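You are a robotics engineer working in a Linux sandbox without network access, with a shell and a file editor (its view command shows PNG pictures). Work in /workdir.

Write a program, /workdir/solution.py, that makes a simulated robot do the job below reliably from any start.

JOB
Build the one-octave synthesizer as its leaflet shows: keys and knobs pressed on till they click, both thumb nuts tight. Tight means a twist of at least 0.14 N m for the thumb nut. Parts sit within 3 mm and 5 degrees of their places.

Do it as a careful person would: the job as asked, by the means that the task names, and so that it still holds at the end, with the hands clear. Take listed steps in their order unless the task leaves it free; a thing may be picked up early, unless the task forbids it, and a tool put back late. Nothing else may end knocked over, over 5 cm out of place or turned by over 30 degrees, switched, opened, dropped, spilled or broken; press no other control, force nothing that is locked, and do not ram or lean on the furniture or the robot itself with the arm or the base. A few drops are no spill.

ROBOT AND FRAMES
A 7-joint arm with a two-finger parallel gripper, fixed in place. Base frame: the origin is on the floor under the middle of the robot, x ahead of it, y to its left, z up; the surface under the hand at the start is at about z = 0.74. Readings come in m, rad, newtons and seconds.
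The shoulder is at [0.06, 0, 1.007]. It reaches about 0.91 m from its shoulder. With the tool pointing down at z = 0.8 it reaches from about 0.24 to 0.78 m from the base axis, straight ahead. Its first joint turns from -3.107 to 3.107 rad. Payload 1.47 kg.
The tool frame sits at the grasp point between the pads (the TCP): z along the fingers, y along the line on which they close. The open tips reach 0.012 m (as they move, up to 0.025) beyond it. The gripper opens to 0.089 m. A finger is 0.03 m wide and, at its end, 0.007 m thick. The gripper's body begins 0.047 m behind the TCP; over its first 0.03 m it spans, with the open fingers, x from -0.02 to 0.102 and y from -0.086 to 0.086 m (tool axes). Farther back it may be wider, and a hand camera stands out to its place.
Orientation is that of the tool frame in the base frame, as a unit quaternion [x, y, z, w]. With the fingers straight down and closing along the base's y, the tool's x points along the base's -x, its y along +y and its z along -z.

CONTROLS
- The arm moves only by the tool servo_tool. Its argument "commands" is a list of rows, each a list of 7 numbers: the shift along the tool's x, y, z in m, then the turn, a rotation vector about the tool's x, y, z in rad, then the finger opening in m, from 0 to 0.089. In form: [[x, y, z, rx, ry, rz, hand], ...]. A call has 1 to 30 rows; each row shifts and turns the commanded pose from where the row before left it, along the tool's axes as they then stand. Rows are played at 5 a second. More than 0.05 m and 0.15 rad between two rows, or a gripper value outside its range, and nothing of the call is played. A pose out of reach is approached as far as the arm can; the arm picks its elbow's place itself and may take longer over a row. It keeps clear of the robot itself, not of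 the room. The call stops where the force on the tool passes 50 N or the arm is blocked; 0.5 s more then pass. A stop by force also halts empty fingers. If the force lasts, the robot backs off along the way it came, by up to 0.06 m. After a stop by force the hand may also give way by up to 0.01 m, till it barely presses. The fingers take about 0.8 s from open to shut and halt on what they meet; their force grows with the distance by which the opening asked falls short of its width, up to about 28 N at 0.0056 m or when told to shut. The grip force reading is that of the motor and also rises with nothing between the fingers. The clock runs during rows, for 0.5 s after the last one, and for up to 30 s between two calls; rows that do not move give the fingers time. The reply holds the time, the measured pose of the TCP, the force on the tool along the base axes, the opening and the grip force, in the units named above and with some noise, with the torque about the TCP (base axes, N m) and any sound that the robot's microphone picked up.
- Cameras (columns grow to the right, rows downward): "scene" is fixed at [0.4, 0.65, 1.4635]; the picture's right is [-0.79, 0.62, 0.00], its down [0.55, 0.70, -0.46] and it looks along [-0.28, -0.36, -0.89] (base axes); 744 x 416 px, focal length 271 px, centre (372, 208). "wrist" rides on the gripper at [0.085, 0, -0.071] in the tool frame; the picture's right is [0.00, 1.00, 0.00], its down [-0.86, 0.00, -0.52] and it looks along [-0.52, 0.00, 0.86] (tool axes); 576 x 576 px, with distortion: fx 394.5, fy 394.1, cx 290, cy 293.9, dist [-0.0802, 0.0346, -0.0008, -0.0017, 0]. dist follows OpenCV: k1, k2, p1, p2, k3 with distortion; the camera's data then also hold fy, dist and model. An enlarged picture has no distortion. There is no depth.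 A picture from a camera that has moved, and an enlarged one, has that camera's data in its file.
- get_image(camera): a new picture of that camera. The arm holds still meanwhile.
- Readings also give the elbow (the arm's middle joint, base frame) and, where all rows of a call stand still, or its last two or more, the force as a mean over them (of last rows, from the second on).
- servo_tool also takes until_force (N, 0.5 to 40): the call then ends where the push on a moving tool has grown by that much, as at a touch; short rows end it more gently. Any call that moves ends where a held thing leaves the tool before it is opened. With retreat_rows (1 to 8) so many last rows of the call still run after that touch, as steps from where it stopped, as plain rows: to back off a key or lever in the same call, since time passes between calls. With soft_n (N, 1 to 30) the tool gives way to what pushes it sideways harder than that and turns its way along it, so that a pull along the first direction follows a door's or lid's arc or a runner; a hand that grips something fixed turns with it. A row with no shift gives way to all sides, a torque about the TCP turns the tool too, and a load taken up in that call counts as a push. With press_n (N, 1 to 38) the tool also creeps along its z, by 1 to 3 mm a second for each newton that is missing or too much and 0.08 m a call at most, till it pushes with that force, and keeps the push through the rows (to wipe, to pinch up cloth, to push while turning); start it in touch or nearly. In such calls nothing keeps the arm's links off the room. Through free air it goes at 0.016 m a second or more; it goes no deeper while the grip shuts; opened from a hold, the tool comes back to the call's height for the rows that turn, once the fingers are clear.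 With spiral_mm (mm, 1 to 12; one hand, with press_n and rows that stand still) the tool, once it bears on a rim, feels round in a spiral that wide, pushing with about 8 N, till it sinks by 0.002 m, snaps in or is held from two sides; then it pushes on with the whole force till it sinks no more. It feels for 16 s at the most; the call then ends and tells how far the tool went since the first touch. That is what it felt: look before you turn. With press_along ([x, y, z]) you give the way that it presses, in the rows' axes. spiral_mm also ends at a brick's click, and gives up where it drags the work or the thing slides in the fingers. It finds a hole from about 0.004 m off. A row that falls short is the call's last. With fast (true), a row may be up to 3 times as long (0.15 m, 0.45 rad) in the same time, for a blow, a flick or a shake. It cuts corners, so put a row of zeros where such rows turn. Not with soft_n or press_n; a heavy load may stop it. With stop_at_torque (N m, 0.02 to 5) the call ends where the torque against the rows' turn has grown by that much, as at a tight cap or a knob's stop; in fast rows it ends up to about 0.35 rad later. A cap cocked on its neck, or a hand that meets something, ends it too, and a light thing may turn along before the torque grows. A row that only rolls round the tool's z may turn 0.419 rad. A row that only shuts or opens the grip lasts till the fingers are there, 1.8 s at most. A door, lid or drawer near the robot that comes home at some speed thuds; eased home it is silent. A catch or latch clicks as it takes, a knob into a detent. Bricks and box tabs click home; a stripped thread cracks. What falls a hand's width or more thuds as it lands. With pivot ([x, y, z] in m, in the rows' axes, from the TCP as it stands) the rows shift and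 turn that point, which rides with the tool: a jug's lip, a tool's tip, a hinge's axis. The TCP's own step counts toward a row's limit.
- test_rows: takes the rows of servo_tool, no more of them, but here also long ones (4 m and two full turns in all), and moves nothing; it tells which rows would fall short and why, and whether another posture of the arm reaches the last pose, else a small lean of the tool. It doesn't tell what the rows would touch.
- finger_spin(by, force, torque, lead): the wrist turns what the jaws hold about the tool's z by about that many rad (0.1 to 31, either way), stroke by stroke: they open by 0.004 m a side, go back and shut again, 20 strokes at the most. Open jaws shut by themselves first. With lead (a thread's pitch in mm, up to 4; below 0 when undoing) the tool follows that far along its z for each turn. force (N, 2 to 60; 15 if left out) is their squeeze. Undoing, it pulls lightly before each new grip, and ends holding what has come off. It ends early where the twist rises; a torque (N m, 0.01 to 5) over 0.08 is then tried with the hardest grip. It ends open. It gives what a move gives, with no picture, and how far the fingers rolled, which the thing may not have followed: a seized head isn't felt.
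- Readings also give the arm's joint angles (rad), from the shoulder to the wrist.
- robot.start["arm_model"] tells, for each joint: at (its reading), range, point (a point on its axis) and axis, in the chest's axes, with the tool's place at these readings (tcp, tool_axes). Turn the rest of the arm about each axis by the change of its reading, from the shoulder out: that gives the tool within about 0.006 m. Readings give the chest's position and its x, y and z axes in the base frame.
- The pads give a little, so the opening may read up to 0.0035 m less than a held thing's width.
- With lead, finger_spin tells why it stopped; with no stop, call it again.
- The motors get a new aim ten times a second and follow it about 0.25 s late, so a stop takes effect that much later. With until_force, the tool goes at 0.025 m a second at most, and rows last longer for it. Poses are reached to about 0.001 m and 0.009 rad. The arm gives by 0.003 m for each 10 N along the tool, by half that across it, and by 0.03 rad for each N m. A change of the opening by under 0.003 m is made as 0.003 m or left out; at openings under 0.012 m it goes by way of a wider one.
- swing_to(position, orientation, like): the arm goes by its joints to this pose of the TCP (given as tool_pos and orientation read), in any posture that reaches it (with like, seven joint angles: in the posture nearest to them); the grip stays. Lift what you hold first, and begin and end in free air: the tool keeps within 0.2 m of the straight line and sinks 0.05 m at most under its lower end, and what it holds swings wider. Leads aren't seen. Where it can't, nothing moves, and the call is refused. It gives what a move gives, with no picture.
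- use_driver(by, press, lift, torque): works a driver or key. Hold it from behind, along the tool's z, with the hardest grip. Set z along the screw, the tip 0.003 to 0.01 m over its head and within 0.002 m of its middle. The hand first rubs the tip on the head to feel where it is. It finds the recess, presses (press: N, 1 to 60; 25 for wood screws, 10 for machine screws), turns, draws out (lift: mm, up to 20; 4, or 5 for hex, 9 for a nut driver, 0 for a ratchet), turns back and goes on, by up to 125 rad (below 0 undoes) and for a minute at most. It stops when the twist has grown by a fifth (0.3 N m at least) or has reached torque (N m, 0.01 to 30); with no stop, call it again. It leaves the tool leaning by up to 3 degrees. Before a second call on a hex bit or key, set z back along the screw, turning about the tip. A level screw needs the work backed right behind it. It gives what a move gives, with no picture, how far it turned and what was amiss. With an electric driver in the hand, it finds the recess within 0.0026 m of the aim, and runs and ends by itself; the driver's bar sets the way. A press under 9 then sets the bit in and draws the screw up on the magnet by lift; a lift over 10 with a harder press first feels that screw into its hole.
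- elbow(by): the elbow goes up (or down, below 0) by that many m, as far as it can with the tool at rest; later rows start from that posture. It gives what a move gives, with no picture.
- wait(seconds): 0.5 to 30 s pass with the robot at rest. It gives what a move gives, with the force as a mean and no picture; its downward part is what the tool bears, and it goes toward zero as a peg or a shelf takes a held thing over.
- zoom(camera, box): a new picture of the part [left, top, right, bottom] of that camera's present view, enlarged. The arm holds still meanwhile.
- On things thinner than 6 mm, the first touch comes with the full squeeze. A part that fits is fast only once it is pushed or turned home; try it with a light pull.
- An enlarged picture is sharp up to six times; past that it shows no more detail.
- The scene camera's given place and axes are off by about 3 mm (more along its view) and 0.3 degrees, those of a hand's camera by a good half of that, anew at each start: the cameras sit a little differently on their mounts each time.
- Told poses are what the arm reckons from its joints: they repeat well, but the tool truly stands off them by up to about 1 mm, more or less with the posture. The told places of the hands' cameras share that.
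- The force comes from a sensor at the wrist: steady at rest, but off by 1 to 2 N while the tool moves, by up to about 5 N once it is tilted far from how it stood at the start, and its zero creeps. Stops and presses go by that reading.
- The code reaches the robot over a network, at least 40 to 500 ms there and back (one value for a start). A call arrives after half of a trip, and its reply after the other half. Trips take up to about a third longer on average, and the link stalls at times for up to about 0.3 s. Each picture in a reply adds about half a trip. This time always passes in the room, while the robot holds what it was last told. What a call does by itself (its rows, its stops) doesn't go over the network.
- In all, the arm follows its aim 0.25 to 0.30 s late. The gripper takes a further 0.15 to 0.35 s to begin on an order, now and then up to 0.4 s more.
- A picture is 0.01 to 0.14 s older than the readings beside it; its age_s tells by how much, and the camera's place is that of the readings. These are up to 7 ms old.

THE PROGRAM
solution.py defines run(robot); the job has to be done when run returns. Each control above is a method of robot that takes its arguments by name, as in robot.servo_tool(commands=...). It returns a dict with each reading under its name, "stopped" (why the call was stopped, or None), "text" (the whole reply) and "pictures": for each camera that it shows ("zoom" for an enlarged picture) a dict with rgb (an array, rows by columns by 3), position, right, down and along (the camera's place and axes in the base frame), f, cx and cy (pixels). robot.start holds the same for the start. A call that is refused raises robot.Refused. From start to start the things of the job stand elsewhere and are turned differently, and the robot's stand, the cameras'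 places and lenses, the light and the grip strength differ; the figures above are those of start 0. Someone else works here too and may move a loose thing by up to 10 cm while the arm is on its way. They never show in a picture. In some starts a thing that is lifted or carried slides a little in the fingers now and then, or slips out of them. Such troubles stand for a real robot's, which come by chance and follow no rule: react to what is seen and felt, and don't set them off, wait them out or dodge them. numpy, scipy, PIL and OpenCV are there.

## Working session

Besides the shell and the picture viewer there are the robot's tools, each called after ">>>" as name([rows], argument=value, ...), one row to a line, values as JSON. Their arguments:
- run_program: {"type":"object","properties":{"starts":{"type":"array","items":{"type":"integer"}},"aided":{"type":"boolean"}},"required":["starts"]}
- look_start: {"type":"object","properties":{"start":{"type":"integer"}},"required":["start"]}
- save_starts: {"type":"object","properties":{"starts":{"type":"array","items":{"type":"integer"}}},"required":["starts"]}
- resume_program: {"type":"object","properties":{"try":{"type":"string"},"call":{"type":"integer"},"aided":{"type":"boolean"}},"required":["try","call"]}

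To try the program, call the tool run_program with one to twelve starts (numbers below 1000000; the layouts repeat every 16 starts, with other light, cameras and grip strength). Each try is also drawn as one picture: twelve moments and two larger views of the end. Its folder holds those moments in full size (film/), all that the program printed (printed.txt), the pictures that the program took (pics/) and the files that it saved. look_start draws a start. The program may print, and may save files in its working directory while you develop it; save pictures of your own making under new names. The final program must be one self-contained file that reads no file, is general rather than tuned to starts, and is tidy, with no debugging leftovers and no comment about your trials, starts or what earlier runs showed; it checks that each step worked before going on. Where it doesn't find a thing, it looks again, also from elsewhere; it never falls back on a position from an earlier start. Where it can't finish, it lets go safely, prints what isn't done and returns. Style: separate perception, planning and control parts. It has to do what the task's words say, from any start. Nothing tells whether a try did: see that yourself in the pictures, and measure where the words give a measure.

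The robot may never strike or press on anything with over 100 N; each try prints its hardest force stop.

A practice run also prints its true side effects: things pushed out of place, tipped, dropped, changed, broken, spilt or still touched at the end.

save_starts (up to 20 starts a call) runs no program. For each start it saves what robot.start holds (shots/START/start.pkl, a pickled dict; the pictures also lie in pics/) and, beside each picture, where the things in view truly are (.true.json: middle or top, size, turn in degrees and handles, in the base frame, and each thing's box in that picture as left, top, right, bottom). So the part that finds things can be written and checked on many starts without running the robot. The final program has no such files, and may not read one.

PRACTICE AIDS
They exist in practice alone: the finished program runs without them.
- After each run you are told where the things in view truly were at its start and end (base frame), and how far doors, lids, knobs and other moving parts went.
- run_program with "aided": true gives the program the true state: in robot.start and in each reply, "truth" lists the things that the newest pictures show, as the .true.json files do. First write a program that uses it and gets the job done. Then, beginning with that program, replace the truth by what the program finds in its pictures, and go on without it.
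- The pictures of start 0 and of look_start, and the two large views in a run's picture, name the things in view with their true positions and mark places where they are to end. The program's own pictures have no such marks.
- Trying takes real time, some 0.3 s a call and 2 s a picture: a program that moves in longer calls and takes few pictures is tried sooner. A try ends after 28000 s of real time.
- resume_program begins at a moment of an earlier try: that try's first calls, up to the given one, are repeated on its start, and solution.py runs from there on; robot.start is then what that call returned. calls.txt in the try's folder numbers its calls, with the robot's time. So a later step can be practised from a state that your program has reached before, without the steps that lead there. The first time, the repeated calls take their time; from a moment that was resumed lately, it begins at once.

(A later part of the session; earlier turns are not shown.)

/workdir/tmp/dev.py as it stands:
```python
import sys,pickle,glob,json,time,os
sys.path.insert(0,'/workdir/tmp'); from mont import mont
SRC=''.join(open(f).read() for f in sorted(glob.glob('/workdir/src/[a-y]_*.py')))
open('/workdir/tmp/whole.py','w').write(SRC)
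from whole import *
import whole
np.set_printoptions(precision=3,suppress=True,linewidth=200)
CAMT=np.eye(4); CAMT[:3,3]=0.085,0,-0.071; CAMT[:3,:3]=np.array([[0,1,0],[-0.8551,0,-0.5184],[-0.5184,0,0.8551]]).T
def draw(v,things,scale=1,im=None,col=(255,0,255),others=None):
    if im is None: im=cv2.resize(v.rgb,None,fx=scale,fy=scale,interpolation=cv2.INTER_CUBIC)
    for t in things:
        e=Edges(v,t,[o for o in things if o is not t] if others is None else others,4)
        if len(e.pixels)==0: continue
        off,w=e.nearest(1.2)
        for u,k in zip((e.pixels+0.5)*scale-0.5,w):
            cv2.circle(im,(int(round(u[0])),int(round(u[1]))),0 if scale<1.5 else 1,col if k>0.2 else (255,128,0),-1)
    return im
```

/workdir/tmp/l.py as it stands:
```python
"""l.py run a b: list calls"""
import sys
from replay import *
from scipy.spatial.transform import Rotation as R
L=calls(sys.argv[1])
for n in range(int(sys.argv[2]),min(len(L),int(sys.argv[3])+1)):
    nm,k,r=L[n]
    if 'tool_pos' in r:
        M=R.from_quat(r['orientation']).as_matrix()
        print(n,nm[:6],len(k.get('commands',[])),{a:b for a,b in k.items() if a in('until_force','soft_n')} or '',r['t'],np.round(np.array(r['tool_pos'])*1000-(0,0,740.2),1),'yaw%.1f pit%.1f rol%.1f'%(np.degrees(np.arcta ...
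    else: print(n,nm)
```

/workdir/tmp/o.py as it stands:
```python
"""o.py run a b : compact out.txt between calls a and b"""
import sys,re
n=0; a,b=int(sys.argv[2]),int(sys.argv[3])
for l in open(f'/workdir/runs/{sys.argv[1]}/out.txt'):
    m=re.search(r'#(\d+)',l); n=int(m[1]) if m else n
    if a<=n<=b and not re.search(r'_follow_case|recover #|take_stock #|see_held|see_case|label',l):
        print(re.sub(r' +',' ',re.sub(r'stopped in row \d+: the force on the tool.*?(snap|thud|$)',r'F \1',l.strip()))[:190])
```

```bash
cd /workdir && sed -n 276,296p src/d_find.py; cat src/f_control.py; cat src/z_dev.py; cat tmp/x_drop.py tmp/x_panel.py
```

```text
    def __init__(self, scan, kind, relief, case, portrait):
        view, new, same = scan.view, scan.new, False
        if portrait:
            change, over = view.change(portrait, TABLE_Z + 0.03), grow(view.silhouette([case]), 2)
            new, same = new | (over & (change > 0.12)), over & (change < 0.05)
        alike = self._alike(view, kind)
        self.view, self.relief = view, relief
        self.new = new & alike & view.clear
        self.evidence = cv2.GaussianBlur(np.float32(np.where(alike, new - 0.1 * same, -0.7) * view.clear), (0, 0), 1.5)

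    @staticmethod
    def _alike(view, kind):
        """The pixels whose colour a part of this kind could have."""
        if kind in ROUND:
            return ~view.bare & (np.linalg.norm(view.tint - TINTS[kind], axis=2) < 0.55)
        light = view.smooth.max(2)
        brightness = np.log((light + 1) / np.median(light[view.bare] if view.bare.any() else light))
        grey = ~view.bare & (np.linalg.norm(view.tint - TINTS["grey"], axis=2) < 0.4)
        return grey & (brightness < 0.45 if kind == "black key" else brightness > -0.3)

# ======================================================================================================
# Control
# ======================================================================================================

class Setback(Exception):
    """Something didn't go as planned; the step is tried again after a look at `place`, or for the `lost` kind of part."""

    def __init__(self, reason, place=None, lost=None):
        super().__init__(reason)
        self.place, self.lost = place, lost


class Failure(Exception):
    """Something went wrong that another try wouldn't mend."""


class Arm:
    """Moves the tool and the fingers, and keeps track of the commanded pose and of what is held."""

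    def __init__(self, robot):
        self.robot, self.reading = robot, robot.start
        self.aim, self.opening = self.pose, min(robot.start["width"], 0.089)
        self.camera = inverse(self.pose) @ View(robot.start["pictures"]["wrist"], np.eye(4)).told
        self.looks = 0
        self.mount = np.eye(4)
        self.held = None  # a Thing, with its pose in the tool's frame
        self.clicked = False  # since the last part was taken

    @property
    def pose(self):
        pose = shift(*self.reading["tool_pos"])
        pose[:3, :3] = Rotation.from_quat(self.reading["orientation"]).as_matrix()
        return pose

    @property
    def joints(self):
        return np.array(self.reading["joint angles"])

    @property
    def width(self):
        return self.reading["width"]

    def _note(self, reading):
        """Takes in a reply; tells whether the call ran to its end."""
        self.reading = reading
        self.clicked |= any(sound in str(reading.get("heard")) for sound in ("snap", "click"))
        distance, angle = gap(self.aim, self.pose)
        if reading["stopped"] or distance > 0.002:
            self.aim = shift(*self.pose[:3, 3] - self.aim[:3, 3]) @ self.aim
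        if angle > 0.02:
            self.aim = self.pose
        return not reading["stopped"]

    def _check_hold(self):
        if self.held and self.reading["stopped"]:
            self._note(self.robot.wait(seconds=1.0))
        if self.held and self.width < 0.005:
            kind, self.held = self.held.kind, None
            raise Setback(f"the {kind} slipped out of the fingers", self.pose[:3, 3], kind)

    def _rows(self, start, end, step):
        twist = difference(start, end)
        count = int(max(1, np.ceil(np.linalg.norm(twist[:3]) / step), np.ceil(np.linalg.norm(twist[3:]) / 0.14)))
        twist /= count
        return [[*twist[:3] @ turn(*twist[3:] * i)[:3, :3], *twist[3:], self.opening] for i in range(count)]

    def move(self, *poses, step=0.04, guard=None, soft=None):
        """Goes straight through the poses; with a guard, only until the push grows by that many newtons."""
        rows = [row for start, end in zip((self.aim, *poses), poses) for row in self._rows(start, end, step)]
        rows.append([0] * 6 + [self.opening])
        options = {name: value for name, value in (("until_force", guard), ("soft_n", soft)) if value}
        arrived = True
        for first in range(0, len(rows), 30):
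            if arrived:
                for row in rows[first:first + 30]:
                    self.aim = self.aim @ nudge(row[:6])
                arrived = self._note(self.robot.servo_tool(commands=np.array(rows[first:first + 30]).tolist(), **options))
        self._check_hold()
        return arrived

    def rise(self, height, guard=None):
        return self.move(shift(z=height) @ self.aim, guard=guard)

    def settle(self, pose, guard=None):
        """Goes to a pose exactly. The arm ignores very small steps, so the last one is made large enough."""
        for _ in range(3):
            if not self.move(shift(z=0.004) @ pose @ turn(z=0.025), pose, guard=guard):
                return False
            if gap(pose, self.pose)[0] < 0.0009:
                break
            self.aim = shift(*self.pose[:3, 3] - self.aim[:3, 3]) @ self.aim
        return True

    def swing(self, pose, joints):
        """Goes to a pose by the joints; False if that is refused."""
        quaternion = Rotation.from_matrix(pose[:3, :3]).as_quat()
        try:
            reading = self.robot.swing_to(position=pose[:3, 3].tolist(), orientation=quaternion.tolist(),
                                          like=joints.tolist())
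        except self.robot.Refused:
            return False
        self.aim = pose
        arrived = self._note(reading)
        self._check_hold()
        if not arrived and gap(pose, self.pose)[0] > 0.005:
            self.rise(0.03, guard=10)
            raise Setback("the arm was stopped on its way", self.pose[:3, 3])
        return True

    def feel_for_hole(self):
        """Feels round in a small spiral, pushing lightly, till the held part sinks."""
        self._note(self.robot.servo_tool(commands=[[0, 0, 0, 0, 0, 0, self.opening]] * 2, press_n=8, spiral_mm=2.5))
        self.aim = self.pose
        self._check_hold()

    def grip(self, opening):
        if opening != self.opening:
            self.opening = opening
            self._note(self.robot.servo_tool(commands=[[0, 0, 0, 0, 0, 0, float(opening)]]))

    def release(self, slack):
        self.held = None
        self.grip(min(self.width + slack, 0.089))

    def spin(self, torque, pitch):
        """Screws down what is between the fingers, by some turns; gives the twist at which it stuck, if it did."""
        reading = self.robot.finger_spin(by=31, force=15, torque=torque, lead=pitch)
        self._note(reading)
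        self.aim, self.opening = self.pose, self.width
        ending = reading["stopped"] or ""
        slipped = re.search(r"(\d+\.\d+) N m", ending)
        return torque if "torque asked for" in ending else float(slipped[1]) if slipped else 0.0

    def look(self):
        """A picture from the wrist."""
        self._note(self.robot.wait(seconds=0.5))
        view = View(self.robot.get_image(camera="wrist")["pictures"]["wrist"], self.mount)
        self.looks += 1  # the camera's told place on the tool is averaged over all pictures
        self.camera = self.camera @ nudge(difference(self.camera, inverse(self.pose) @ view.told) / self.looks)
        view.hand = hand(view.told @ inverse(self.camera), max(self.width, 0.0))
        view.load = carried(view.hand.pose, 0.0, self.held)[1:]
        return view




# ---------------------------------------------------------------- development only
import sys as _sys, pickle as _pickle, time as _time, traceback as _tb
_LOG = []
def _fmt(x):
    if isinstance(x, Thing): return f"<{x.kind} {np.round(x.centre*1000,1)} up{np.round(x.pose[2,:3],2)} y{heading(x.pose[:3,1])/DEG:.1f}>"
    if isinstance(x, Grasp): return f"<w{x.width*1000:.1f} o{x.opening*1000:.0f} c{x.cost:.2f} k{np.linalg.norm(x.skew)/DEG:.0f}>"
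    if isinstance(x, Step): return x.name
    return ''
class _Rec:
    def __init__(s, robot):
        s._r = robot; s.start = robot.start; s.Refused = robot.Refused; s.n = 0
        _LOG.append(('start', {}, s._strip(robot.start)))
    def _strip(s, r):
        r = dict(r); r.pop('text', None)
        if 'pictures' in r: r['pictures'] = {k: {a: b for a, b in p.items() if a != 'rgb'} for k, p in r['pictures'].items()}
        return r
    def __getattr__(s, name):
        def call(**k):
            try: r = getattr(s._r, name)(**k)
            except s._r.Refused as e:
                _LOG.append((name, k, str(e))); print('      REFUSED', name, str(e)[:200]); raise
            _LOG.append((name, k, s._strip(r))); s.n += 1
            if r.get('stopped') or r.get('heard'):
                print(f"      #{s.n} {name} t{r.get('t')} z{r['tool_pos'][2]*1000-740.2:.1f} F{r['ft_force']} w{r['width']}", (r.get('stopped') or '')[:45], r.get('heard') or '')
            return r
        return call
def _trace(cls, name):
    f = getattr(cls, name)
    def g(self, *a, **k):
        print(f"  {name} #{_REC.n}", *[_fmt(x) for x in a]); return f(self, *a, **k)
    setattr(cls, name, g)
for _n in ('find_case','calibrate_camera','survey','pick','put_down','lower_into_place','press_home','tighten','recover','take_stock'):
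    _trace(Job, _n)
_DUMP = []
def _pt(t): return (t.kind, len(t.shape.solids), t.pose, [s.drawing for s in t.shape.solids] if t.kind == 'leaflet' else None)
def _pv(v): return dict(n=v.n, mount=inverse(v.told) @ v.pose, hand=v.hand.pose, opening=v.opening)
_look = Arm.look
def _look2(self):
    v = _look(self); v.n = _REC.n; v.opening = max(self.width, 0); return v
Arm.look = _look2
_up = World.update
def _up2(w, views, needed):
    before = [_pt(t) for t in w.loose]; lost = w.lost; case = _pt(w.case); t0 = _time.process_time()
    _up(w, views, needed)
    if not any(d['who'] == 'table' for d in _DUMP): _DUMP.append(dict(who='table', n=0, table={k: v for k, v in w.table.__dict__.items()}))
    _DUMP.append(dict(n=_REC.n, who='stock', views=[_pv(v) for v in views], before=before, loose=[_pt(t) for t in w.loose], fixtures=[_pt(t) for t in w.fixtures], needed=needed, lost=lost, case=case, portraits=[_pv(p) for p in w.portraits]))
    got = Counter(t.kind for t in w.loose)
    print('    stock', len(views), 'views; missing', dict(needed - got), 'extra', dict(got - needed), 'lost', lost, '->', w.lost, 'odd', [_fmt(t) for t in w.loose if not (t.grounded and (t.upright or t.kind == 'black key'))], 'cpu %.0f' % (_time.process_time() - t0))
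World.update = _up2
_fl = World._find_lost
def _fl2(w, views):
    f = sorted(_fl(w, views), key=lambda r: -r.support); print('    search', [round(r.support, 2) for r in f[:4]], _fmt(f[0].thing) if f else '')
World._find_lost = _fl2
_fit = fit
def fit(view, thing, frame, reach, others=()):
    r = _fit(view, thing, frame, reach, others)
    f = _sys._getframe(1)
    while f.f_code.co_name in ('fit_on_table', '<genexpr>', '<listcomp>', 'tried'): f = f.f_back
    who = f.f_code.co_name
    if who not in ('things', 'is_gone', 'identify') and not (who == 'see_held' and not np.any(reach)): _note_fit(who, view, thing, r, frame, reach, others)
    return r
def _note_fit(who, view, thing, r, frame, reach, others):
    d = difference(frame, r.thing.pose @ inverse(thing.pose) @ frame)
    print(f"    fit #{_REC.n} {who} {r.thing.kind} s{r.support:.2f} mm{np.round(d[:3]*1000,1)} deg{np.round(d[3:]/DEG,1)}")
    _DUMP.append(dict(n=_REC.n, who=who, view=_pv(view), thing=_pt(thing), out=_pt(r.thing), support=r.support, frame=frame, reach=reach, others=[_pt(o) for o in others]))
_id = identify
def identify(view, thing, others):
    r = _id(view, thing, others); _note_fit('inspect', view, thing, r, shift(*thing.centre), None, others); return r
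_us = Job.underside
def _us2(self):
    r = _us(self); p = inverse(self.world.case.pose) @ self.arm.pose @ self.arm.held.pose; s = STEPS[self.done]
    print(f"    at #{_REC.n} off{np.round(p[:2,3]*1000-s.place[:2],1)} z{r.min():.1f}..{r.max():.1f}"); return r
Job.underside = _us2
_ld = label_darkness
def label_darkness(*a):
    r = _ld(*a); print('    label', a[2], r); return r
_KEEP = False
_run = run
def run(robot):
    global _REC
    _REC = _Rec(robot); real = _sys.stdout; t0 = _time.process_time()
    np.set_printoptions(suppress=True, linewidth=200)
    if not _KEEP: _sys.stdout = open('out.txt', 'w', buffering=1)
    try: _run(_REC)
    except Exception:
        if _KEEP: raise
        print(_tb.format_exc())
    finally:
        if not _KEEP:
            print('cpu', _time.process_time() - t0); _sys.stdout = real
            _pickle.dump(_LOG, open('log.pkl', 'wb')); _pickle.dump(_DUMP, open('dump.pkl', 'wb'))
            L = [l.strip()[:110] for l in open('out.txt') if not l.startswith(' ')]
            print(' | '.join(L[-6:])[-300:])

_P, _F, _MAX, _KINDS = 0.35, (0.45, 1.0), 12, None
_travel = Job.travel
_state = {}
def _travel2(self, goal):
    arm = self.arm
    rng = _state.setdefault('rng', np.random.default_rng(int(abs(_REC.start['pictures']['wrist']['rgb'].sum())) % 100000))
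    who = _sys._getframe(1).f_code.co_name
    if arm.held and who == 'lower_into_place' and (not _KINDS or arm.held.kind in _KINDS) and _state.get('n', 0) < _MAX and _state.get('last') != self.done and rng.random() < _P:
        first, stops = self.planner.route(arm.joints, arm.aim, goal, arm.width, arm.held, self.obstacles())
        if stops and len(stops) == 1:
            _state['n'] = _state.get('n', 0) + 1; _state['last'] = self.done
            arm.move(first); j0 = arm.joints; f = rng.uniform(*_F)
            length = gap(first, stops[0][0])[0]; f0 = max(0.0, f - 0.05 / max(length, 0.05))
            a, b = [j0 + x * (stops[0][1] - j0) for x in (f0, f)]
            pa, pb = [self.kinematics.forward(x)[0] for x in (a, b)]
            if f0 > 0.02: arm.swing(pa, a)
            pb = shift(*pb[:3, 3] - arm.aim[:3, 3]) @ arm.aim
            rows = arm._rows(arm.aim, pb, 0.014)
            for r in rows: r[6] = min(arm.width + 0.008, 0.089)
            print('DROP', arm.held.kind, _REC.n, np.round(transform(inverse(self.world.case.pose), pb[:3, 3]) * 1000))
            arm.aim = pb; arm._note(arm.robot.servo_tool(commands=np.array(rows).tolist()))
            arm._note(arm.robot.servo_tool(commands=[[0] * 7])); arm._note(arm.robot.wait(seconds=1.0)); arm._check_hold()
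    return _travel(self, goal)
Job.travel = _travel2

_P, _F, _MAX, _KINDS = 1.0, (0.8, 1.0), 8, ('panel', 'thumb nut', 'red knob', 'yellow knob', 'green knob', 'blue knob')
_travel = Job.travel
_state = {}
def _travel2(self, goal):
    arm = self.arm
    rng = _state.setdefault('rng', np.random.default_rng(int(abs(_REC.start['pictures']['wrist']['rgb'].sum())) % 100000))
    who = _sys._getframe(1).f_code.co_name
    if arm.held and who == 'lower_into_place' and (not _KINDS or arm.held.kind in _KINDS) and _state.get('n', 0) < _MAX and _state.get('last') != self.done and rng.random() < _P:
        first, stops = self.planner.route(arm.joints, arm.aim, goal, arm.width, arm.held, self.obstacles())
        if stops and len(stops) == 1:
            _state['n'] = _state.get('n', 0) + 1; _state['last'] = self.done
            arm.move(first); j0 = arm.joints; f = rng.uniform(*_F)
            length = gap(first, stops[0][0])[0]; f0 = max(0.0, f - 0.05 / max(length, 0.05))
            a, b = [j0 + x * (stops[0][1] - j0) for x in (f0, f)]
            pa, pb = [self.kinematics.forward(x)[0] for x in (a, b)]
            if f0 > 0.02: arm.swing(pa, a)
            pb = shift(*pb[:3, 3] - arm.aim[:3, 3]) @ arm.aim
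            rows = arm._rows(arm.aim, pb, 0.014)
            for r in rows: r[6] = min(arm.width + 0.008, 0.089)
            print('DROP', arm.held.kind, _REC.n, np.round(transform(inverse(self.world.case.pose), pb[:3, 3]) * 1000))
            arm.aim = pb; arm._note(arm.robot.servo_tool(commands=np.array(rows).tolist()))
            arm._note(arm.robot.servo_tool(commands=[[0] * 7])); arm._note(arm.robot.wait(seconds=1.0)); arm._check_hold()
    return _travel(self, goal)
Job.travel = _travel2
```

```bash
cd /workdir && ls runs | tail -12; cat tmp/oo.sh tmp/sb.sh tmp/d.py tmp/st.py tmp/t43.py tmp/ed.py
```

```text
023_start48
023_start49
023_start50
023_start51
024_start49
024_start51
024_start52
024_start53
025_start49
025_start54
025_start55
025_start56
#!/bin/bash
python3 /workdir/tmp/o.py $@ | grep -v 'REFUSED\|see_gripped\|^put_down\|^lower_into\|^press_home\|^tighten\|^at #\|finger_spin\|w0.0 $\|w0.0 F $\|snap' | sed 's/stock .* views; missing {} extra {} lost.*//; s/ odd .*//; s/thumb nut/nut/g; s/ out of the fingers//; s/search \[\([0-9.]*\),[^]]*\]/search \1/' | grep . | cut -c1-130
#!/bin/bash
# setbacks of a run, in short
for r in /workdir/runs/$1_*; do echo "== ${r##*_}: $(grep -v '^ ' $r/out.txt | sed 's/ out of the fingers//; s/^[^:]*: //; s/thumb //; s/^the //; s/DROP \(.*\) \([0-9]*\) \[.*/DROP#\2/' | uniq -c | sed 's/^ *1 //; s/^ *//' | tr '\n' '|' | cut -c1-900)"; done
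"""helpers round dump.pkl"""
from dev import *
import replay as R
def dump(run): return pickle.load(open(f'/workdir/runs/{run}/dump.pkl','rb'))
_N={len(assembly(i).solids):i for i in range(21)}
def T(t):
    k,ns,pose,dr=t
    return Thing(k,assembly(_N.get(ns,0)) if k=='case' else LEAFLET if k=='leaflet' else SHAPES[k],pose)
@cache
def _calls(run): return R.calls(run)
def V(run,d):
    v=View(dict(_calls(run)[d['n']][2]['pictures']['wrist'],rgb=R.pic(run,d['n'])),d['mount']); v.hand=hand(d['hand'],d['opening']); v.n=d['n']; return v
def table(run):
    t=Table.__new__(Table); t.__dict__.update([d for d in dump(run) if d['who']=='table'][0]['table']); return t
def crop(v,things,c=None,half=None,size=480,g=1.0,others=None):
    if half is None: half,c=288,(288,288)
    s=size/(2*half); im=cv2.resize(v.rgb,None,fx=s,fy=s,interpolation=cv2.INTER_CUBIC); im=np.uint8(255*(im/255.)**g)
    im=draw(v,things,s,im,others=others); c=np.clip(np.int32(c),half,576-half)
    x,y=int((c[0]-half)*s),int((c[1]-half)*s); return im[y:y+size,x:x+size]
if __name__=='__main__':
    # d.py size half run:n:who[:k] ...
    size,half=int(sys.argv[1]),int(sys.argv[2]); ims=[]; labs=[]
    for a in sys.argv[3:]:
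        run,n,who,*k=a.split(':'); ds=[d for d in dump(run) if d['n']==int(n) and d['who']==who]; d=ds[int(k[0]) if k else 0]
        v=V(run,d['view']); t=T(d['out']); ims.append(crop(v,[t],v.project(t.centre),half,size,others=[T(o) for o in d['others']])); labs.append(f"{n} {who} {d['support']:.2f}")
    mont(ims,min(len(ims),max(1,1500//size)),'tmp/m.png',None,labs)
"""st.py size run:n ... : the stock views after call n, with odd things drawn"""
from d import *
size=int(sys.argv[1]); ims=[]; labs=[]
for a in sys.argv[2:]:
    run,n=a.split(':'); d=[d for d in dump(run) if d['who']=='stock' and d['n']>=int(n)][0]
    for x in d['views'][-2:]:
        v=V(run,x); ims.append(crop(v,[t for t in map(T,d['loose']) if t.kind==d['lost']],(288,230),200,size)); labs.append(f"{run[-2:]} {x['n']}")
mont(ims,1500//size,'tmp/m.png',None,labs)
from t37 import *
run,n=sys.argv[1].split(':')
w,vs,d=setup(run,n); w.loose=[T(t) for t in d['loose']]
K=Kinematics(R.calls(run)[0][2]); P=Planner(K,CAMT)
print('leaflet in case',(inverse(w.case.pose)@w.leaflet.pose)[:3,3]*1000)
for b in [t for t in w.loose if t.kind==d['lost']]:
    obs=w.obstacles(without=b)
    print('in leaflet frame',transform(inverse(w.leaflet.pose),b.centre)*1000,'radius',K.radius(b.centre),b.pose[2,:3],b.grounded)
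    C=Counter()
    for g in moving_grasps(b):
        tool=g.pose(b); m=[hand(tool,g.width+0.009)]
        ok=(('low',lowest(m)>0.0005),('case',clearance(m,[w.case],0.01)>0.001),('leaf',clearance(m,[w.leaflet],0.01)>0.001),('loose',clearance(m,obs[2:],0.01)>0.001),('self',clearance(m,[b],0.01)>0.001),('ik',K.solve(tool) is not None),('acc',P._accessible(tool,obs)))
        C[tuple(k for k,v in ok if not v)]+=1
    for k,v in C.most_common(12): print('  ',k,v)
print(P.next_pick(w,d['lost']))
def _p(f): return '/workdir/src/'+f+('' if f.endswith('.py') else '.py')
def sub(f,a,b):
    f=_p(f); s=open(f).read(); assert s.count(a)==1,(f,a,s.count(a)); open(f,'w').write(s.replace(a,b))
def between(f,a,b,new):
    f=_p(f); s=open(f).read(); assert s.count(a)==1,(f,a,s.count(a)); i=s.index(a); j=s.index(b,i+1) if b else len(s); open(f,'w').write(s[:i]+new+s[j:])
```

```bash
cd /workdir && python3 tmp/o.py 025_start54 135 175 | cut -c1-170; (cd tmp && python3 l.py 025_start54 141 149 | cut -c1-260)
```

```text
pick #140 <black key [ 310.2 -315.8 746.2] up[ 1. 0. -0.] y-37.2> <w71.5 o88 c1.00 k0>
fit #144 inspect black key s0.97 mm[ 0.4 -0.4 -0. ] deg[ 0. 0. -0.4]
#147 servo_tool t212.2 z28.1 F[-0.1, 0.1, 0.2] w0.0 F 
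fit #149 see_gripped black key s0.06 mm[-0.6 -0.6 0. ] deg[-0. -0. 0.1]
black key 2: the fingers didn't get the black key
REFUSED swing_to it found no way there; nothing moved
REFUSED swing_to it found no way there; nothing moved
REFUSED swing_to it found no way there; nothing moved
search [1.05, 1.05, 1.05, 1.05] <black key [ 336.1 -252.5 746.2] up[1. 0. 0.] y-43.0>
stock 4 views; missing {} extra {} lost black key -> None odd [] cpu 8
pick #168 <black key [ 336.1 -252.5 746.2] up[1. 0. 0.] y-43.0> <w71.5 o88 c1.00 k0>
fit #172 inspect black key s0.96 mm[ 0.2 -0.5 0. ] deg[ 0. 0. -0.4]
141 servo_ 1  203.0 [378.   -7.6 214.5] yaw-1.6 pit31.3 rol0.0 [-0.6, -0.2, 0.2] 0.0886   
142 swing_ 0  205.2 [ 320.6 -301.3   72.3] yaw52.8 pit-25.1 rol-0.2 [0.0, -0.1, 0.2] 0.0886   
143 wait 0  206.3 [ 320.6 -301.2   72.3] yaw52.9 pit-25.1 rol-0.2 [0.2, -0.1, 0.4] 0.0886   
144 get_image
145 servo_ 3 {'until_force': 10} 208.6 [ 314.1 -310.8   48.4] yaw52.4 pit-25.0 rol0.3 [0.2, 0.1, 0.4] 0.0886   
146 servo_ 6 {'until_force': 4} 210.5 [ 314.6 -311.3   24.9] yaw52.4 pit-25.0 rol0.3 [-0.2, -0.2, 0.3] 0.0886   
147 servo_ 1  212.2 [ 316.2 -311.6   28.1] yaw52.2 pit-24.8 rol-0.1 [-0.1, 0.1, 0.2] 0.0 stopped in row 1: the force on the tool   
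148 wait 0  213.3 [ 316.7 -311.8   28.6] yaw52.2 pit-24.9 rol-0.0 [-0.2, 0.1, 0.4] 0.0   
149 get_image
```

```bash
cd /workdir && grep -n -B6 -A8 "didn't get the panel" runs/025_start56/out.txt | cut -c1-170; echo; grep -n -B22 -A10 "isn't down" runs/025_start49/out.txt | cut -c1-170
```

```text
262-  press_home #815 white key 8 (C)
263-      #818 servo_tool t1508.2 z58.6 F[0.2, 0.7, 0.8] w0.0 stopped in row 11: the force on the tool chan 
264-      #820 servo_tool t1512.6 z57.9 F[-0.3, 0.4, 1.5] w0.0 stopped in row 10: the force on the tool chan snap
265-  pick #829 <panel [552.9   6.3 746.2] up[0. 0. 1.] y-4.1> <w56.0 o72 c0.00 k0>
266-    fit #833 inspect panel s0.91 mm[ 1.6 -0.2  0. ] deg[ 0.   0.  -0.1]
267-    fit #838 see_gripped panel s0.00 mm[ 0.1 -0.5  0. ] deg[ 0.  0. -0.]
268:panel: the fingers didn't get the panel
269-  recover #840  
270-  take_stock #840 
271-    search [1.03, 1.03, 1.03, 1.03] <panel [474.3 -17.4 746.2] up[-0. -0.  1.] y-0.8>
272-    stock 4 views; missing {} extra {} lost panel -> None odd [] cpu 14
273-  pick #853 <panel [474.4 -16.9 746.2] up[0. 0. 1.] y-0.8> <w56.0 o72 c0.00 k0>
274-    fit #857 inspect panel s1.00 mm[-0.1  0.   0. ] deg[ 0.   0.  -0.1]
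275-    fit #862 see_gripped panel s0.86 mm[-0.5  0.4  0. ] deg[ 0.   0.  -0.1]
276-  lower_into_place #863 panel

498-  recover #1487  
499-  take_stock #1487 
500-    fit #1500 _follow_case case s0.88 mm[-0.5 -0.1  0. ] deg[ 0.   0.  -0.1]
501-    search [0.93, 0.93, 0.93, 0.93] <blue knob [624.6 239.3 749.1] up[ 0. -0.  1.] y-171.4>
502-    stock 4 views; missing {} extra {} lost blue knob -> None odd [] cpu 5
503-  pick #1500 <blue knob [624.1 239.4 749.1] up[0. 0. 1.] y90.0> <w19.2 o35 c0.00 k0>
504-    fit #1505 inspect blue knob s0.98 mm[-0.1 -0.5  0.7] deg[ 0.8 90.  -0.8]
505-  pick #1505 <blue knob [624.  238.9 749.8] up[-1.  0.  0.] y89.0> <w19.2 o35 c1.00 k0>
506-    fit #1510 inspect blue knob s1.00 mm[ 0.1  0.  -0. ] deg[0.  0.  0.7]
507-    fit #1516 see_gripped blue knob s1.00 mm[-1. -0.  0.] deg[-0. -0.  0.]
508-  put_down #1517
509-  pick #1523 <blue knob [651.  268.5 749.1] up[ 0. -0.  1.] y-169.9> <w19.2 o35 c0.00 k0>
510-    fit #1529 inspect blue knob s1.00 mm[-1.4 -1.2  0. ] deg[-0.  0.  0.]
511-    fit #1535 see_gripped blue knob s1.00 mm[-0.1 -0.1  0. ] deg[ 0. -0.  0.]
512-  lower_into_place #1536 blue knob
513-    fit #1540 see_held blue knob s0.33 mm[ 0.2 -0.  -0. ] deg[ 0.   2.6 -0. ]
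514-    fit #1540 see_case case s0.75 mm[ 0.  -0.2 -0.2] deg[ 0.   0.  -0.1]
515-    fit #1543 see_held blue knob s0.15 mm[-0.1  0.  -1.1] deg[-0.   0.2 -0. ]
516-    fit #1543 see_case case s0.73 mm[-0.2 -0.2 -0.1] deg[ 0.  0. -0.]
517-    fit #1547 see_held blue knob s0.00 mm[ 0.3 -0.   4.9] deg[-0.  -0.7 -0. ]
518-    at #1547 off[0.1 0.3] z51.2..51.2
519-  press_home #1549 blue knob
520:blue knob: the blue knob isn't down in its place
521-  recover #1554  
522-  take_stock #1554 
523-    fit #1567 _follow_case case s0.88 mm[ 0.2 -0.1  0. ] deg[0. 0. 0.]
524-    search [0.5, 0.5, 0.49, 0.49] <blue knob [582.8 264.2 752.6] up[ 0.07 -0.32  0.94] y-139.2>
525-    stock 4 views; missing {} extra {} lost blue knob -> None odd ['<blue knob [582.8 264.2 752.6] up[ 0.07 -0.32  0.94] y-139.2>'] cpu 4
526-blue knob: no blue knob can be taken
527-  recover #1567  
528-  take_stock #1567 
529-    fit #1579 _follow_case case s0.86 mm[-0.2  0.1  0. ] deg[0. 0. 0.]
530-    search [0.55, 0.54, 0.53, 0.53] <blue knob [583.1 263.8 751.3] up[-0.11  0.86  0.5 ] y-148.4>
```

```bash
cd /workdir && python3 tmp/d.py 300 70 025_start49:1510:inspect 025_start49:1529:inspect 025_start49:1535:see_gripped 025_start49:1540:see_held 025_start49:1543:see_held 025_start49:1547:see_held; sed -n 530,560p runs/025_start49/out.txt | cut -c1-150
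```

```text
    search [0.55, 0.54, 0.53, 0.53] <blue knob [583.1 263.8 751.3] up[-0.11  0.86  0.5 ] y-148.4>
    stock 4 views; missing {} extra {} lost blue knob -> None odd ['<blue knob [583.1 263.8 751.3] up[-0.11  0.86  0.5 ] y-148.4>'] cpu 4
  pick #1579 <blue knob [583.1 263.8 751.3] up[-0.11  0.86  0.5 ] y-148.4> <w19.4 o35 c2.84 k0>
    fit #1584 inspect blue knob s0.64 mm[-0.6  0.1 -0.4] deg[ 0.2  0.5 -0.9]
  put_down #1591
  pick #1597 <blue knob [601.1 301.2 749.8] up[-0.  1. -0.] y-91.5> <w19.2 o35 c1.00 k0>
    fit #1601 inspect blue knob s0.84 mm[0.1 0.1 0. ] deg[-92.2 -29.7  64.7]
  pick #1601 <blue knob [601.2 301.3 749.8] up[-1. -0.  0.] y149.8> <w19.2 o35 c2.00 k0>
    fit #1604 inspect blue knob s0.91 mm[0.5 0.4 0. ] deg[-0.  -0.  -0.2]
    fit #1611 see_gripped blue knob s0.78 mm[ 0.4 -0.4  0. ] deg[ 0. -0. -0.]
  put_down #1612
  pick #1618 <blue knob [601.1 302.3 749.8] up[-1.  0. -0.] y90.0> <w19.2 o35 c1.00 k0>
    fit #1622 inspect blue knob s1.00 mm[ 0.1  3.4 -0. ] deg[0. 0. 0.]
    fit #1628 see_gripped blue knob s1.00 mm[-0.4  0.2  0. ] deg[ 0.  0. -0.]
  put_down #1629
  pick #1635 <blue knob [638.7 295.8 749.1] up[0. 0. 1.] y-150.0> <w19.2 o35 c0.00 k0>
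    fit #1641 inspect blue knob s0.97 mm[-0.5  0.7  0. ] deg[-0.  0.  0.]
    fit #1647 see_gripped blue knob s1.00 mm[-0.4  0.2  0. ] deg[ 0. -0.  0.]
  lower_into_place #1648 blue knob
    fit #1652 see_held blue knob s1.00 mm[-0.1  0.1 -0.1] deg[ 0.  -2.7  0. ]
    fit #1652 see_case case s0.82 mm[ 0.2 -0.2 -0. ] deg[ 0.   0.  -0.1]
    fit #1655 see_held blue knob s1.00 mm[-0.1  0.1 -0.1] deg[ 0.  -2.2  0. ]
    fit #1655 see_case case s0.82 mm[-0.   0.1  0.3] deg[ 0.  0. -0.]
      #1657 servo_tool t2691.1 z89.4 F[0.2, 0.4, 0.4] w0.0188 stopped in row 7: the force on the tool chang 
    at #1658 off[-0.3  0.8] z59.3..59.3
      #1659 servo_tool t2697.1 z77.8 F[0.0, 0.1, 1.6] w0.0183 stopped in row 2: it sank and bears again, or 
    fit #1662 see_held blue knob s1.00 mm[ 0.2  0.  -0.9] deg[-0.  -2.2  0. ]
    at #1662 off[ 0.2 -0.6] z48.4..48.9
  press_home #1664 blue knob
      #1667 servo_tool t2708.2 z90.6 F[0.1, 0.1, 0.6] w0.0 stopped in row 11: the force on the tool chan 
      #1669 servo_tool t2712.9 z89.4 F[-1.1, -0.5, 2.2] w0.0 stopped in row 15: the force on the tool chan snap
```

View /workdir/tmp/m.png

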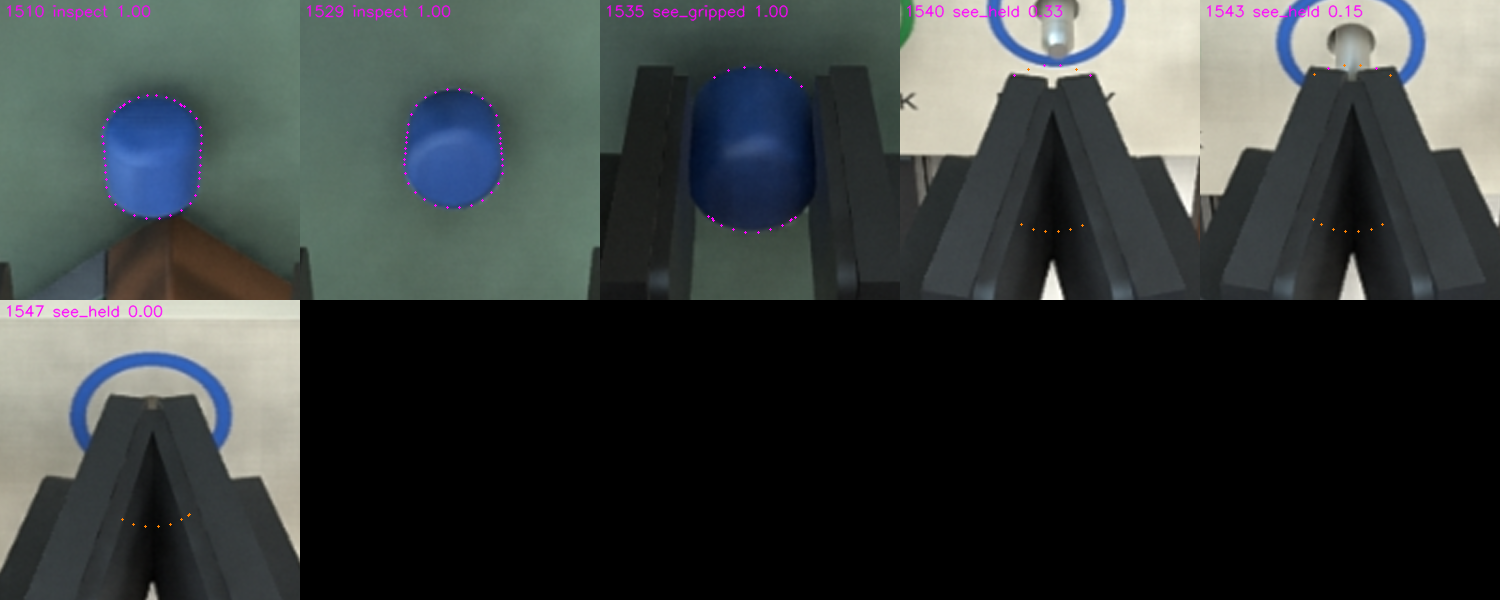

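```bash
cd /workdir/tmp && python3 l.py 025_start49 1533 1549 | cut -c1-200
```

```text
1533 servo_ 1  2493.1 [649.8 267.4  30.1] yaw10.0 pit-0.1 rol-0.2 [0.5, 0.3, 0.1] 0.0183   
1534 wait 0  2494.2 [649.7 267.4  30.1] yaw10.0 pit-0.1 rol-0.2 [0.5, 0.3, 0.3] 0.0183   
1535 get_image
1536 servo_ 2  2495.4 [649.2 267.   65. ] yaw10.0 pit-0.1 rol-0.2 [0.7, 0.6, 0.1] 0.0183   
1537 servo_ 2  2497.5 [650.  266.8  99.4] yaw10.0 pit-0.1 rol-0.2 [0.6, 0.7, 0.4] 0.0183   
1538 swing_ 0  2498.9 [543.4 261.6 108.5] yaw45.6 pit-0.1 rol-0.3 [0.4, 0.5, -0.2] 0.0165   
1539 wait 0  2500.0 [543.8 261.8 108.4] yaw45.5 pit-0.2 rol-0.3 [0.4, 0.6, -0.2] 0.0157   
1540 get_image
1541 servo_ 3  2501.7 [543.9 261.3  94.7] yaw45.6 pit0.0 rol-0.1 [0.5, 0.5, 0.2] 0.0157   
1542 wait 0  2502.8 [543.9 261.2  94.8] yaw45.6 pit0.0 rol-0.1 [0.6, 0.5, 0.2] 0.0157   
1543 get_image
1544 servo_ 3  2504.3 [543.5 260.9  95.4] yaw45.7 pit-0.1 rol-0.2 [0.6, 0.9, 0.4] 0.0157   
1545 servo_ 12 {'until_force': 5, 'soft_n': 1.5} 2507.3 [543.8 261.1  81.6] yaw45.7 pit-0.1 rol-0.2 [-0.4, 0.2, 3.1] 0.0157   
1546 wait 0  2508.4 [543.8 261.1  81.6] yaw45.7 pit-0.1 rol-0.2 [-0.5, 0.2, 3.2] 0.0157   
1547 get_image
1548 servo_ 1  2510.2 [543.2 260.8  79.7] yaw45.7 pit-0.1 rol-0.2 [0.6, 0.4, 0.1] 0.022   
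1549 servo_ 2  2511.3 [542.9 260.9  99.8] yaw45.7 pit-0.1 rol-0.2 [0.8, 0.4, 0.1] 0.022   
```

```bash
cd /workdir && grep -n "thumb nut" runs/025_start55/out.txt | head -40 | cut -c1-190
```

```text
277:  pick #860 <thumb nut [376.4 302.1 747.7] up[0. 0. 1.] y90.0> <w21.0 o37 c0.00 k0>
278:    fit #864 inspect thumb nut s0.98 mm[ 0.5 -0.6  0. ] deg[0. 0. 0.]
279:    fit #870 see_gripped thumb nut s1.00 mm[-0.3 -0.3  0. ] deg[0. 0. 0.]
280:  lower_into_place #871 left thumb nut
281:DROP thumb nut 873 [-101.   18.  106.]
282:left thumb nut: the thumb nut slipped out of the fingers
286:    search [0.61, 0.6, 0.6, 0.6] <thumb nut [434.4 437.1 785.4] up[-0.2  -0.98  0.07] y-98.2>
287:    stock 4 views; missing {} extra {} lost thumb nut -> None odd ['<thumb nut [434.4 437.1 785.4] up[-0.2  -0.98  0.07] y-98.2>'] cpu 5
288:  pick #889 <thumb nut [434.4 437.1 785.4] up[-0.2  -0.98  0.07] y-98.2> <w21.0 o26 c3.94 k0>
289:    fit #893 inspect thumb nut s0.78 mm[ 0.9 -0.2 -1.5] deg[ 0.6 -2.9 -0.3]
290:  pick #893 <thumb nut [605.2 462.9 747.7] up[0. 0. 1.] y90.0> <w21.0 o37 c0.00 k0>
291:    fit #896 inspect thumb nut s0.95 mm[-0.1 -0.3  0. ] deg[0. 0. 0.]
292:    fit #902 see_gripped thumb nut s0.91 mm[-0.1  0.   0. ] deg[0. 0. 0.]
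293:  lower_into_place #903 left thumb nut
294:    fit #907 see_held thumb nut s0.94 mm[ 0.2  0.  -0.2] deg[ 0.  -0.5  0. ]
296:    fit #910 see_held thumb nut s0.94 mm[ 0.2  0.  -0.3] deg[-0.  -0.7 -0. ]
301:    fit #917 see_held thumb nut s0.97 mm[-0.1 -0.  -0.5] deg[-0.  -0.2 -0. ]
303:  tighten #917 left thumb nut
306:right thumb nut: no thumb nut can be taken
311:    stock 4 views; missing {'thumb nut': 1} extra {} lost thumb nut -> thumb nut odd [] cpu 1
316:    stock 8 views; missing {'thumb nut': 1} extra {} lost thumb nut -> thumb nut odd [] cpu 2
320:    search [np.float64(0.39), np.float64(0.39), np.float64(0.39), np.float64(0.39)] <thumb nut [736.6 491.4 752.8] up[-0.82  0.29  0.5 ] y149.2>
321:    stock 17 views; missing {} extra {} lost thumb nut -> None odd ['<thumb nut [736.6 491.4 752.8] up[-0.82  0.29  0.5 ] y149.2>'] cpu 8
322:right thumb nut: no thumb nut can be taken
327:    stock 4 views; missing {'thumb nut': 1} extra {} lost thumb nut -> thumb nut odd [] cpu 1
332:    stock 8 views; missing {'thumb nut': 1} extra {} lost thumb nut -> thumb nut odd [] cpu 1
335:    search [np.float64(0.5), np.float64(0.5), np.float64(0.49), np.float64(0.49)] <thumb nut [493.6 653.4 754.2] up[-0.91 -0.1  -0.4 ] y-32.5>
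336:    stock 17 views; missing {} extra {} lost thumb nut -> None odd ['<thumb nut [493.6 653.4 754.2] up[-0.91 -0.1  -0.4 ] y-32.5>'] cpu 7
337:right thumb nut: no thumb nut can be taken
342:    stock 4 views; missing {'thumb nut': 1} extra {} lost thumb nut -> thumb nut odd [] cpu 1
347:    stock 8 views; missing {'thumb nut': 1} extra {} lost thumb nut -> thumb nut odd [] cpu 1
351:    search [np.float64(0.52), np.float64(0.51), np.float64(0.49), np.float64(0.49)] <thumb nut [486.7 660.8 752.3] up[ 0.82 -0.41 -0.39] y130.7>
352:    stock 17 views; missing {} extra {} lost thumb nut -> None odd ['<thumb nut [486.7 660.8 752.3] up[ 0.82 -0.41 -0.39] y130.7>'] cpu 9
353:right thumb nut: no thumb nut can be taken
357:    stock 4 views; missing {'thumb nut': 1} extra {} lost thumb nut -> thumb nut odd [] cpu 1
362:    stock 8 views; missing {'thumb nut': 1} extra {} lost thumb nut -> thumb nut odd [] cpu 2
366:    search [np.float64(0.39), np.float64(0.39), np.float64(0.39), np.float64(0.39)] <thumb nut [727.6 497.5 752.1] up[-0.82  0.3   0.49] y148.3>
367:    stock 17 views; missing {} extra {} lost thumb nut -> None odd ['<thumb nut [727.6 497.5 752.1] up[-0.82  0.3   0.49] y148.3>'] cpu 11
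368:right thumb nut: no thumb nut can be taken
373:    stock 4 views; missing {'thumb nut': 1} extra {} lost thumb nut -> thumb nut odd [] cpu 2
```

```bash
cd /workdir && cat src/b_kit.py; sed -n 1,243p src/a_geometry.py | grep -n "class Thing" ; awk '/^class Thing/,0' src/a_geometry.py
```

```text
# ======================================================================================================
# The kit. In the case's frame x runs to the right along the keyboard and y to the back, with the origin
# on the table under the middle of the rear row of pins. A part's origin is the middle of its underside.
# ======================================================================================================

KEY_PITCH = 23.5
BLACK_X = [(i - 3) * KEY_PITCH for i in (0, 1, 3, 4, 5)]
WHITE_X = [(i - 3.5) * KEY_PITCH for i in range(8)]
WHITE_ORDER = ["CF key", "DGA key", "EB key", "CF key", "DGA key", "DGA key", "EB key", "END key"]
KNOB_X = {"red knob": -60, "yellow knob": -20, "green knob": 20, "blue knob": 60}
STUD_X = [-106.5, 106.5]
ROUND = ["thumb nut", *KNOB_X]


def white_key(tail_left, tail_right):
    return Shape([box(-11.25, 11.25, -57.25, -15.7, 0, 18), box(tail_left, tail_right, -15.7, 57.25, 0, 18)])


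def black_key():
    cap = Solid(rectangle(-6, 6, -35.75, 13.3), rectangle(-5.2, 5.2, -31.75, 13.3), 18, 28)
    return Shape([box(-6, 6, -35.75, 35.75, 0, 18), cap])


def knob():
    solids = [cylinder(0, 0, 9.6, 0, 14.8, top_radius=9.6), cylinder(0, 0, 9.5, 14.8, 17.8, top_radius=7.2)]
    return Shape(solids, [(0, 0, 0, 3)])


def panel():
    rings = [(x, 9, 12, radius) for x in KNOB_X.values() for radius in (4, 10.5, 13)]
    return Shape([box(-117.5, 117.5, -28, 28, 0, 12)], rings + [(x, 6, 12, 3.1) for x in STUD_X], spacing=3)


def empty_case():
    walls = [box(-117.5, -95.5, -109.5, 50.5, 0, 35), box(95.5, 117.5, -109.5, 50.5, 0, 35),
             box(-95.4, 95.4, 14, 50.5, 0, 35), box(-95.4, 95.4, -109.5, -104.5, 0, 22),
             box(-95.4, 95.4, -104.5, 14, 0, 16)]
    pins = [cylinder(x, y, 2, 16, 25) for xs, ys in ((WHITE_X, (0, -83)), (BLACK_X, (0, -48)))
            for x in xs for y in ys]
    posts = [cylinder(x, 30, 3, 35, 58) for x in KNOB_X.values()] + [cylinder(x, 27, 2.5, 35, 57) for x in STUD_X]
    return Shape(walls + pins + posts, spacing=3)


SHAPES = {"case": empty_case(), "panel": panel(), "black key": black_key(), "CF key": white_key(-11.25, 4.75),
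          "DGA key": white_key(-4.75, 4.75), "EB key": white_key(-4.75, 11.25),
          "END key": Shape([box(-11.25, 11.25, -57.25, 57.25, 0, 18)]),
          "thumb nut": Shape([cylinder(0, 0, 10.5, 4, 15), cylinder(0, 0, 6.3, 0, 4)],
                             [(0, 0, 0, 2.8), (0, 0, 15, 2.8)]),
          **{kind: knob() for kind in KNOB_X}}
# The room that the leaflet takes up; it leans back from the line y = 0.
LEAFLET = Shape([Solid(rectangle(-209, 209, -9, 200), rectangle(-209, 209, 147, 200), 0, 270)], spacing=12)


@dataclass(frozen=True)
class Fitting:
    """How a kind of part is held and put on. Heights are those of its underside above the table, in mm."""
    pinch: tuple  # where the finger tips hold it, in its own frame
    yaws: tuple  # the directions of the camera side in that frame, in degrees
    hover: float  # just clear of everything under it
    engaged: float  # it only gets this low with its holes on their pins
    release: float
    press_y: float = 0  # where it is pressed, from its middle
    forces: tuple = ()  # the pushes to try until it clicks


ANY_WAY = tuple(range(90, 450, 30))
FITTINGS = {"black key": Fitting((0, 0, 15), (90,), 36, 24.5, 20, -8, (12, 18, 26)),
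            "panel": Fitting((0, 0, 6), (0, 180), 65, 50, 40.5, -14),
            "thumb nut": Fitting((0, 0, 4), ANY_WAY, 64, 55, 50.5),
            **dict.fromkeys(WHITE_ORDER, Fitting((0, -33, 12.5), (90,), 48, 24.5, 22, -33, (14, 20, 28))),
            **dict.fromkeys(KNOB_X, Fitting((0, 0, 4), ANY_WAY, 65, 54, 49.5, 0, (24, 30, 36)))}


@dataclass(frozen=True)
class Step:
    name: str
    kind: str
    place: tuple  # in the case's frame, mm

    def pose(self, case, height=None):
        """The part's pose in its place, or at a height straight above it."""
        x, y, z = self.place
        return case.pose @ shift(x * MM, y * MM, (z if height is None else height) * MM)


STEPS = [*(Step(f"black key {i + 1}", "black key", (x, -24, 16)) for i, x in enumerate(BLACK_X)),
         *(Step(f"white key {i + 1} ({note})", kind, (x, -45.5, 16))
           for i, (note, kind, x) in enumerate(zip("CDEFGABC", WHITE_ORDER, WHITE_X))),
         Step("panel", "panel", (0, 21, 35)),
         *(Step(f"{side} thumb nut", "thumb nut", (x, 27, 47)) for side, x in zip(("left", "right"), STUD_X)),
         *(Step(kind, kind, (x, 30, 48)) for kind, x in KNOB_X.items())]


@cache
def assembly(count):
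    """The case with the parts of the first steps on it."""
    solids, circles = list(SHAPES["case"].solids), []
    for step in STEPS[:count]:
        solids += [solid.moved(*step.place) for solid in SHAPES[step.kind].solids]
        circles += [np.add(circle, (*step.place, 0)) for circle in SHAPES[step.kind].circles if circle[2]]
    return Shape(solids, circles, spacing=3)


def lying(thing, x, y, yaw=0.0):
    """The thing turned by `yaw` and set on the table with its centre over (x, y)."""
    thing = thing.at(turn(z=yaw) @ thing.pose)
    return thing.moved([*(x, y) - thing.centre[:2], TABLE_Z - thing.corners[:, 2].min()])


def tipped_flat(thing):
    """The thing as it lies after tipping over its lowest edge on to the nearest face."""
    flat = lying(thing.levelled(), *thing.centre[:2])
    low = thing.corners[:, 2] < thing.corners[:, 2].min() + MM
    return flat.moved((thing.corners - flat.corners)[low].mean(0) * (1, 1, 0))


def settled(thing):
    """The thing tilted and lowered till it rests on the table."""
    thing = thing.levelled()
    middle = transform(thing.pose, thing.shape.bulk.mean(0))
    corners = thing.corners - middle
    slopes = np.array(list(product(np.arange(-20, 21) / 200, repeat=2)))
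    heights = (-corners[:, 2] - slopes @ corners[:, :2].T).max(1)
    best = np.argmin(heights + 0.5 * MM * np.linalg.norm(slopes, axis=1))
    tilted = thing.at(inverse(upending([*-slopes[best], 1])) @ thing.pose)
    return lying(tilted, *thing.centre[:2])


@cache
def rests(kind, fallen=False):
    """A thing of this kind in each of the ways in which it is laid out, or in which it can lie after a fall."""
    rolls = [0, 90, -90] if kind == "black key" else [0]
    if fallen:
        rolls = [0, 90, 180] if kind in ROUND else [0, 90, -90, 180]
    things = [Thing(kind, SHAPES[kind], turn(y=roll * DEG)) for roll in rolls]
    return [settled(thing) if kind in WHITE_ORDER else thing for thing in things]


def tip_length(opening):
    """How far the finger tips reach beyond the TCP."""
    return np.interp(opening / MM, [0, 12, 22, 35, 56, 72, 89], [24.3, 25.2, 25.3, 24.6, 21.9, 17.9, 12.5]) * MM


@cache
def hand_shape(opening):
    """The hand in the tool's frame, for an opening in whole millimetres."""
    tip, inner = tip_length(opening * MM) / MM, opening / 2
    elbow = 53 + 0.375 * opening
    solids = [box(-22, 32, -52, 52, -75, -47), box(-22, 32, -52, 52, -150, -75), cylinder(0, 0, 46, -260, -130),
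              box(-55, -22, -19, 19, -118, -76), box(32, 100, -15, 15, -105, -62), box(100, 112, -15, 15, -105, -72)]
    for side in (-1, 1):
        def outline(half_width, near, far):
            return rectangle(-half_width, half_width, *sorted([side * near, side * far]))

        solids += [Solid(outline(15, inner, inner + 7), outline(15, inner, inner + 7), tip - 13, tip),
                   Solid(outline(14, inner, inner + 18), outline(14, inner, inner + 13.5), tip - 36, tip - 13),
                   Solid(outline(16, 15, elbow), outline(15, inner + 1, inner + 19), -45, tip - 36),
                   Solid(outline(16, 15, elbow), outline(16, 15, elbow), -68, -45)]
    return Shape(solids, spacing=5)


def hand(pose, opening):
    return Thing("hand", hand_shape(round(opening / MM)), pose)


190:class Thing:
class Thing:
    """A shape at a place."""
    kind: str
    shape: Shape
    pose: np.ndarray
    evidence: float = 0.0  # that it points the way its pose says, where its shape doesn't tell

    @property
    def centre(self):
        return transform(self.pose, self.shape.centre)

    @property
    def corners(self):
        return transform(self.pose, self.shape.corners)

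    @property
    def points(self):
        return transform(self.pose, self.shape.points)

    @property
    def upright(self):
        return self.pose[2, 2] > 0.97

    @property
    def grounded(self):
        """Tells whether it lies on the table, rather than on or against something."""
        return np.abs(self.pose[2, :3]).max() > np.cos(6.5 * DEG) and self.corners[:, 2].min() < TABLE_Z + 3 * MM

    def at(self, pose):
        return replace(self, pose=pose)

    def moved(self, offset):
        return self.at(shift(*offset) @ self.pose)

    def levelled(self):
        """The thing turned about its centre so that the axis nearest to upright is upright."""
        axis = self.pose[:3, np.abs(self.pose[2, :3]).argmax()]
        return self.at(shift(*self.centre) @ upending(axis * np.sign(axis[2])) @ shift(*-self.centre) @ self.pose)

    def hides(self, points, eye):
        """Tells for each point whether its line of sight passes through the thing."""
        points, eye = (transform(inverse(self.pose), place) for place in (points, eye))
        hidden = np.zeros(len(points), bool)
        for solid in self.shape.solids:
            hidden[~hidden] = solid.hides(points[~hidden], eye)
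        return hidden

    def distance(self, points, far=0.1):
        """How near the nearest of the points comes, up to `far`."""
        local = transform(inverse(self.pose), points)
        local = local[((local > self.shape.low - far) & (local < self.shape.high + far)).all(1)]
        return min(solid.distance(local).min(initial=far) for solid in self.shape.solids) if len(local) else far
```

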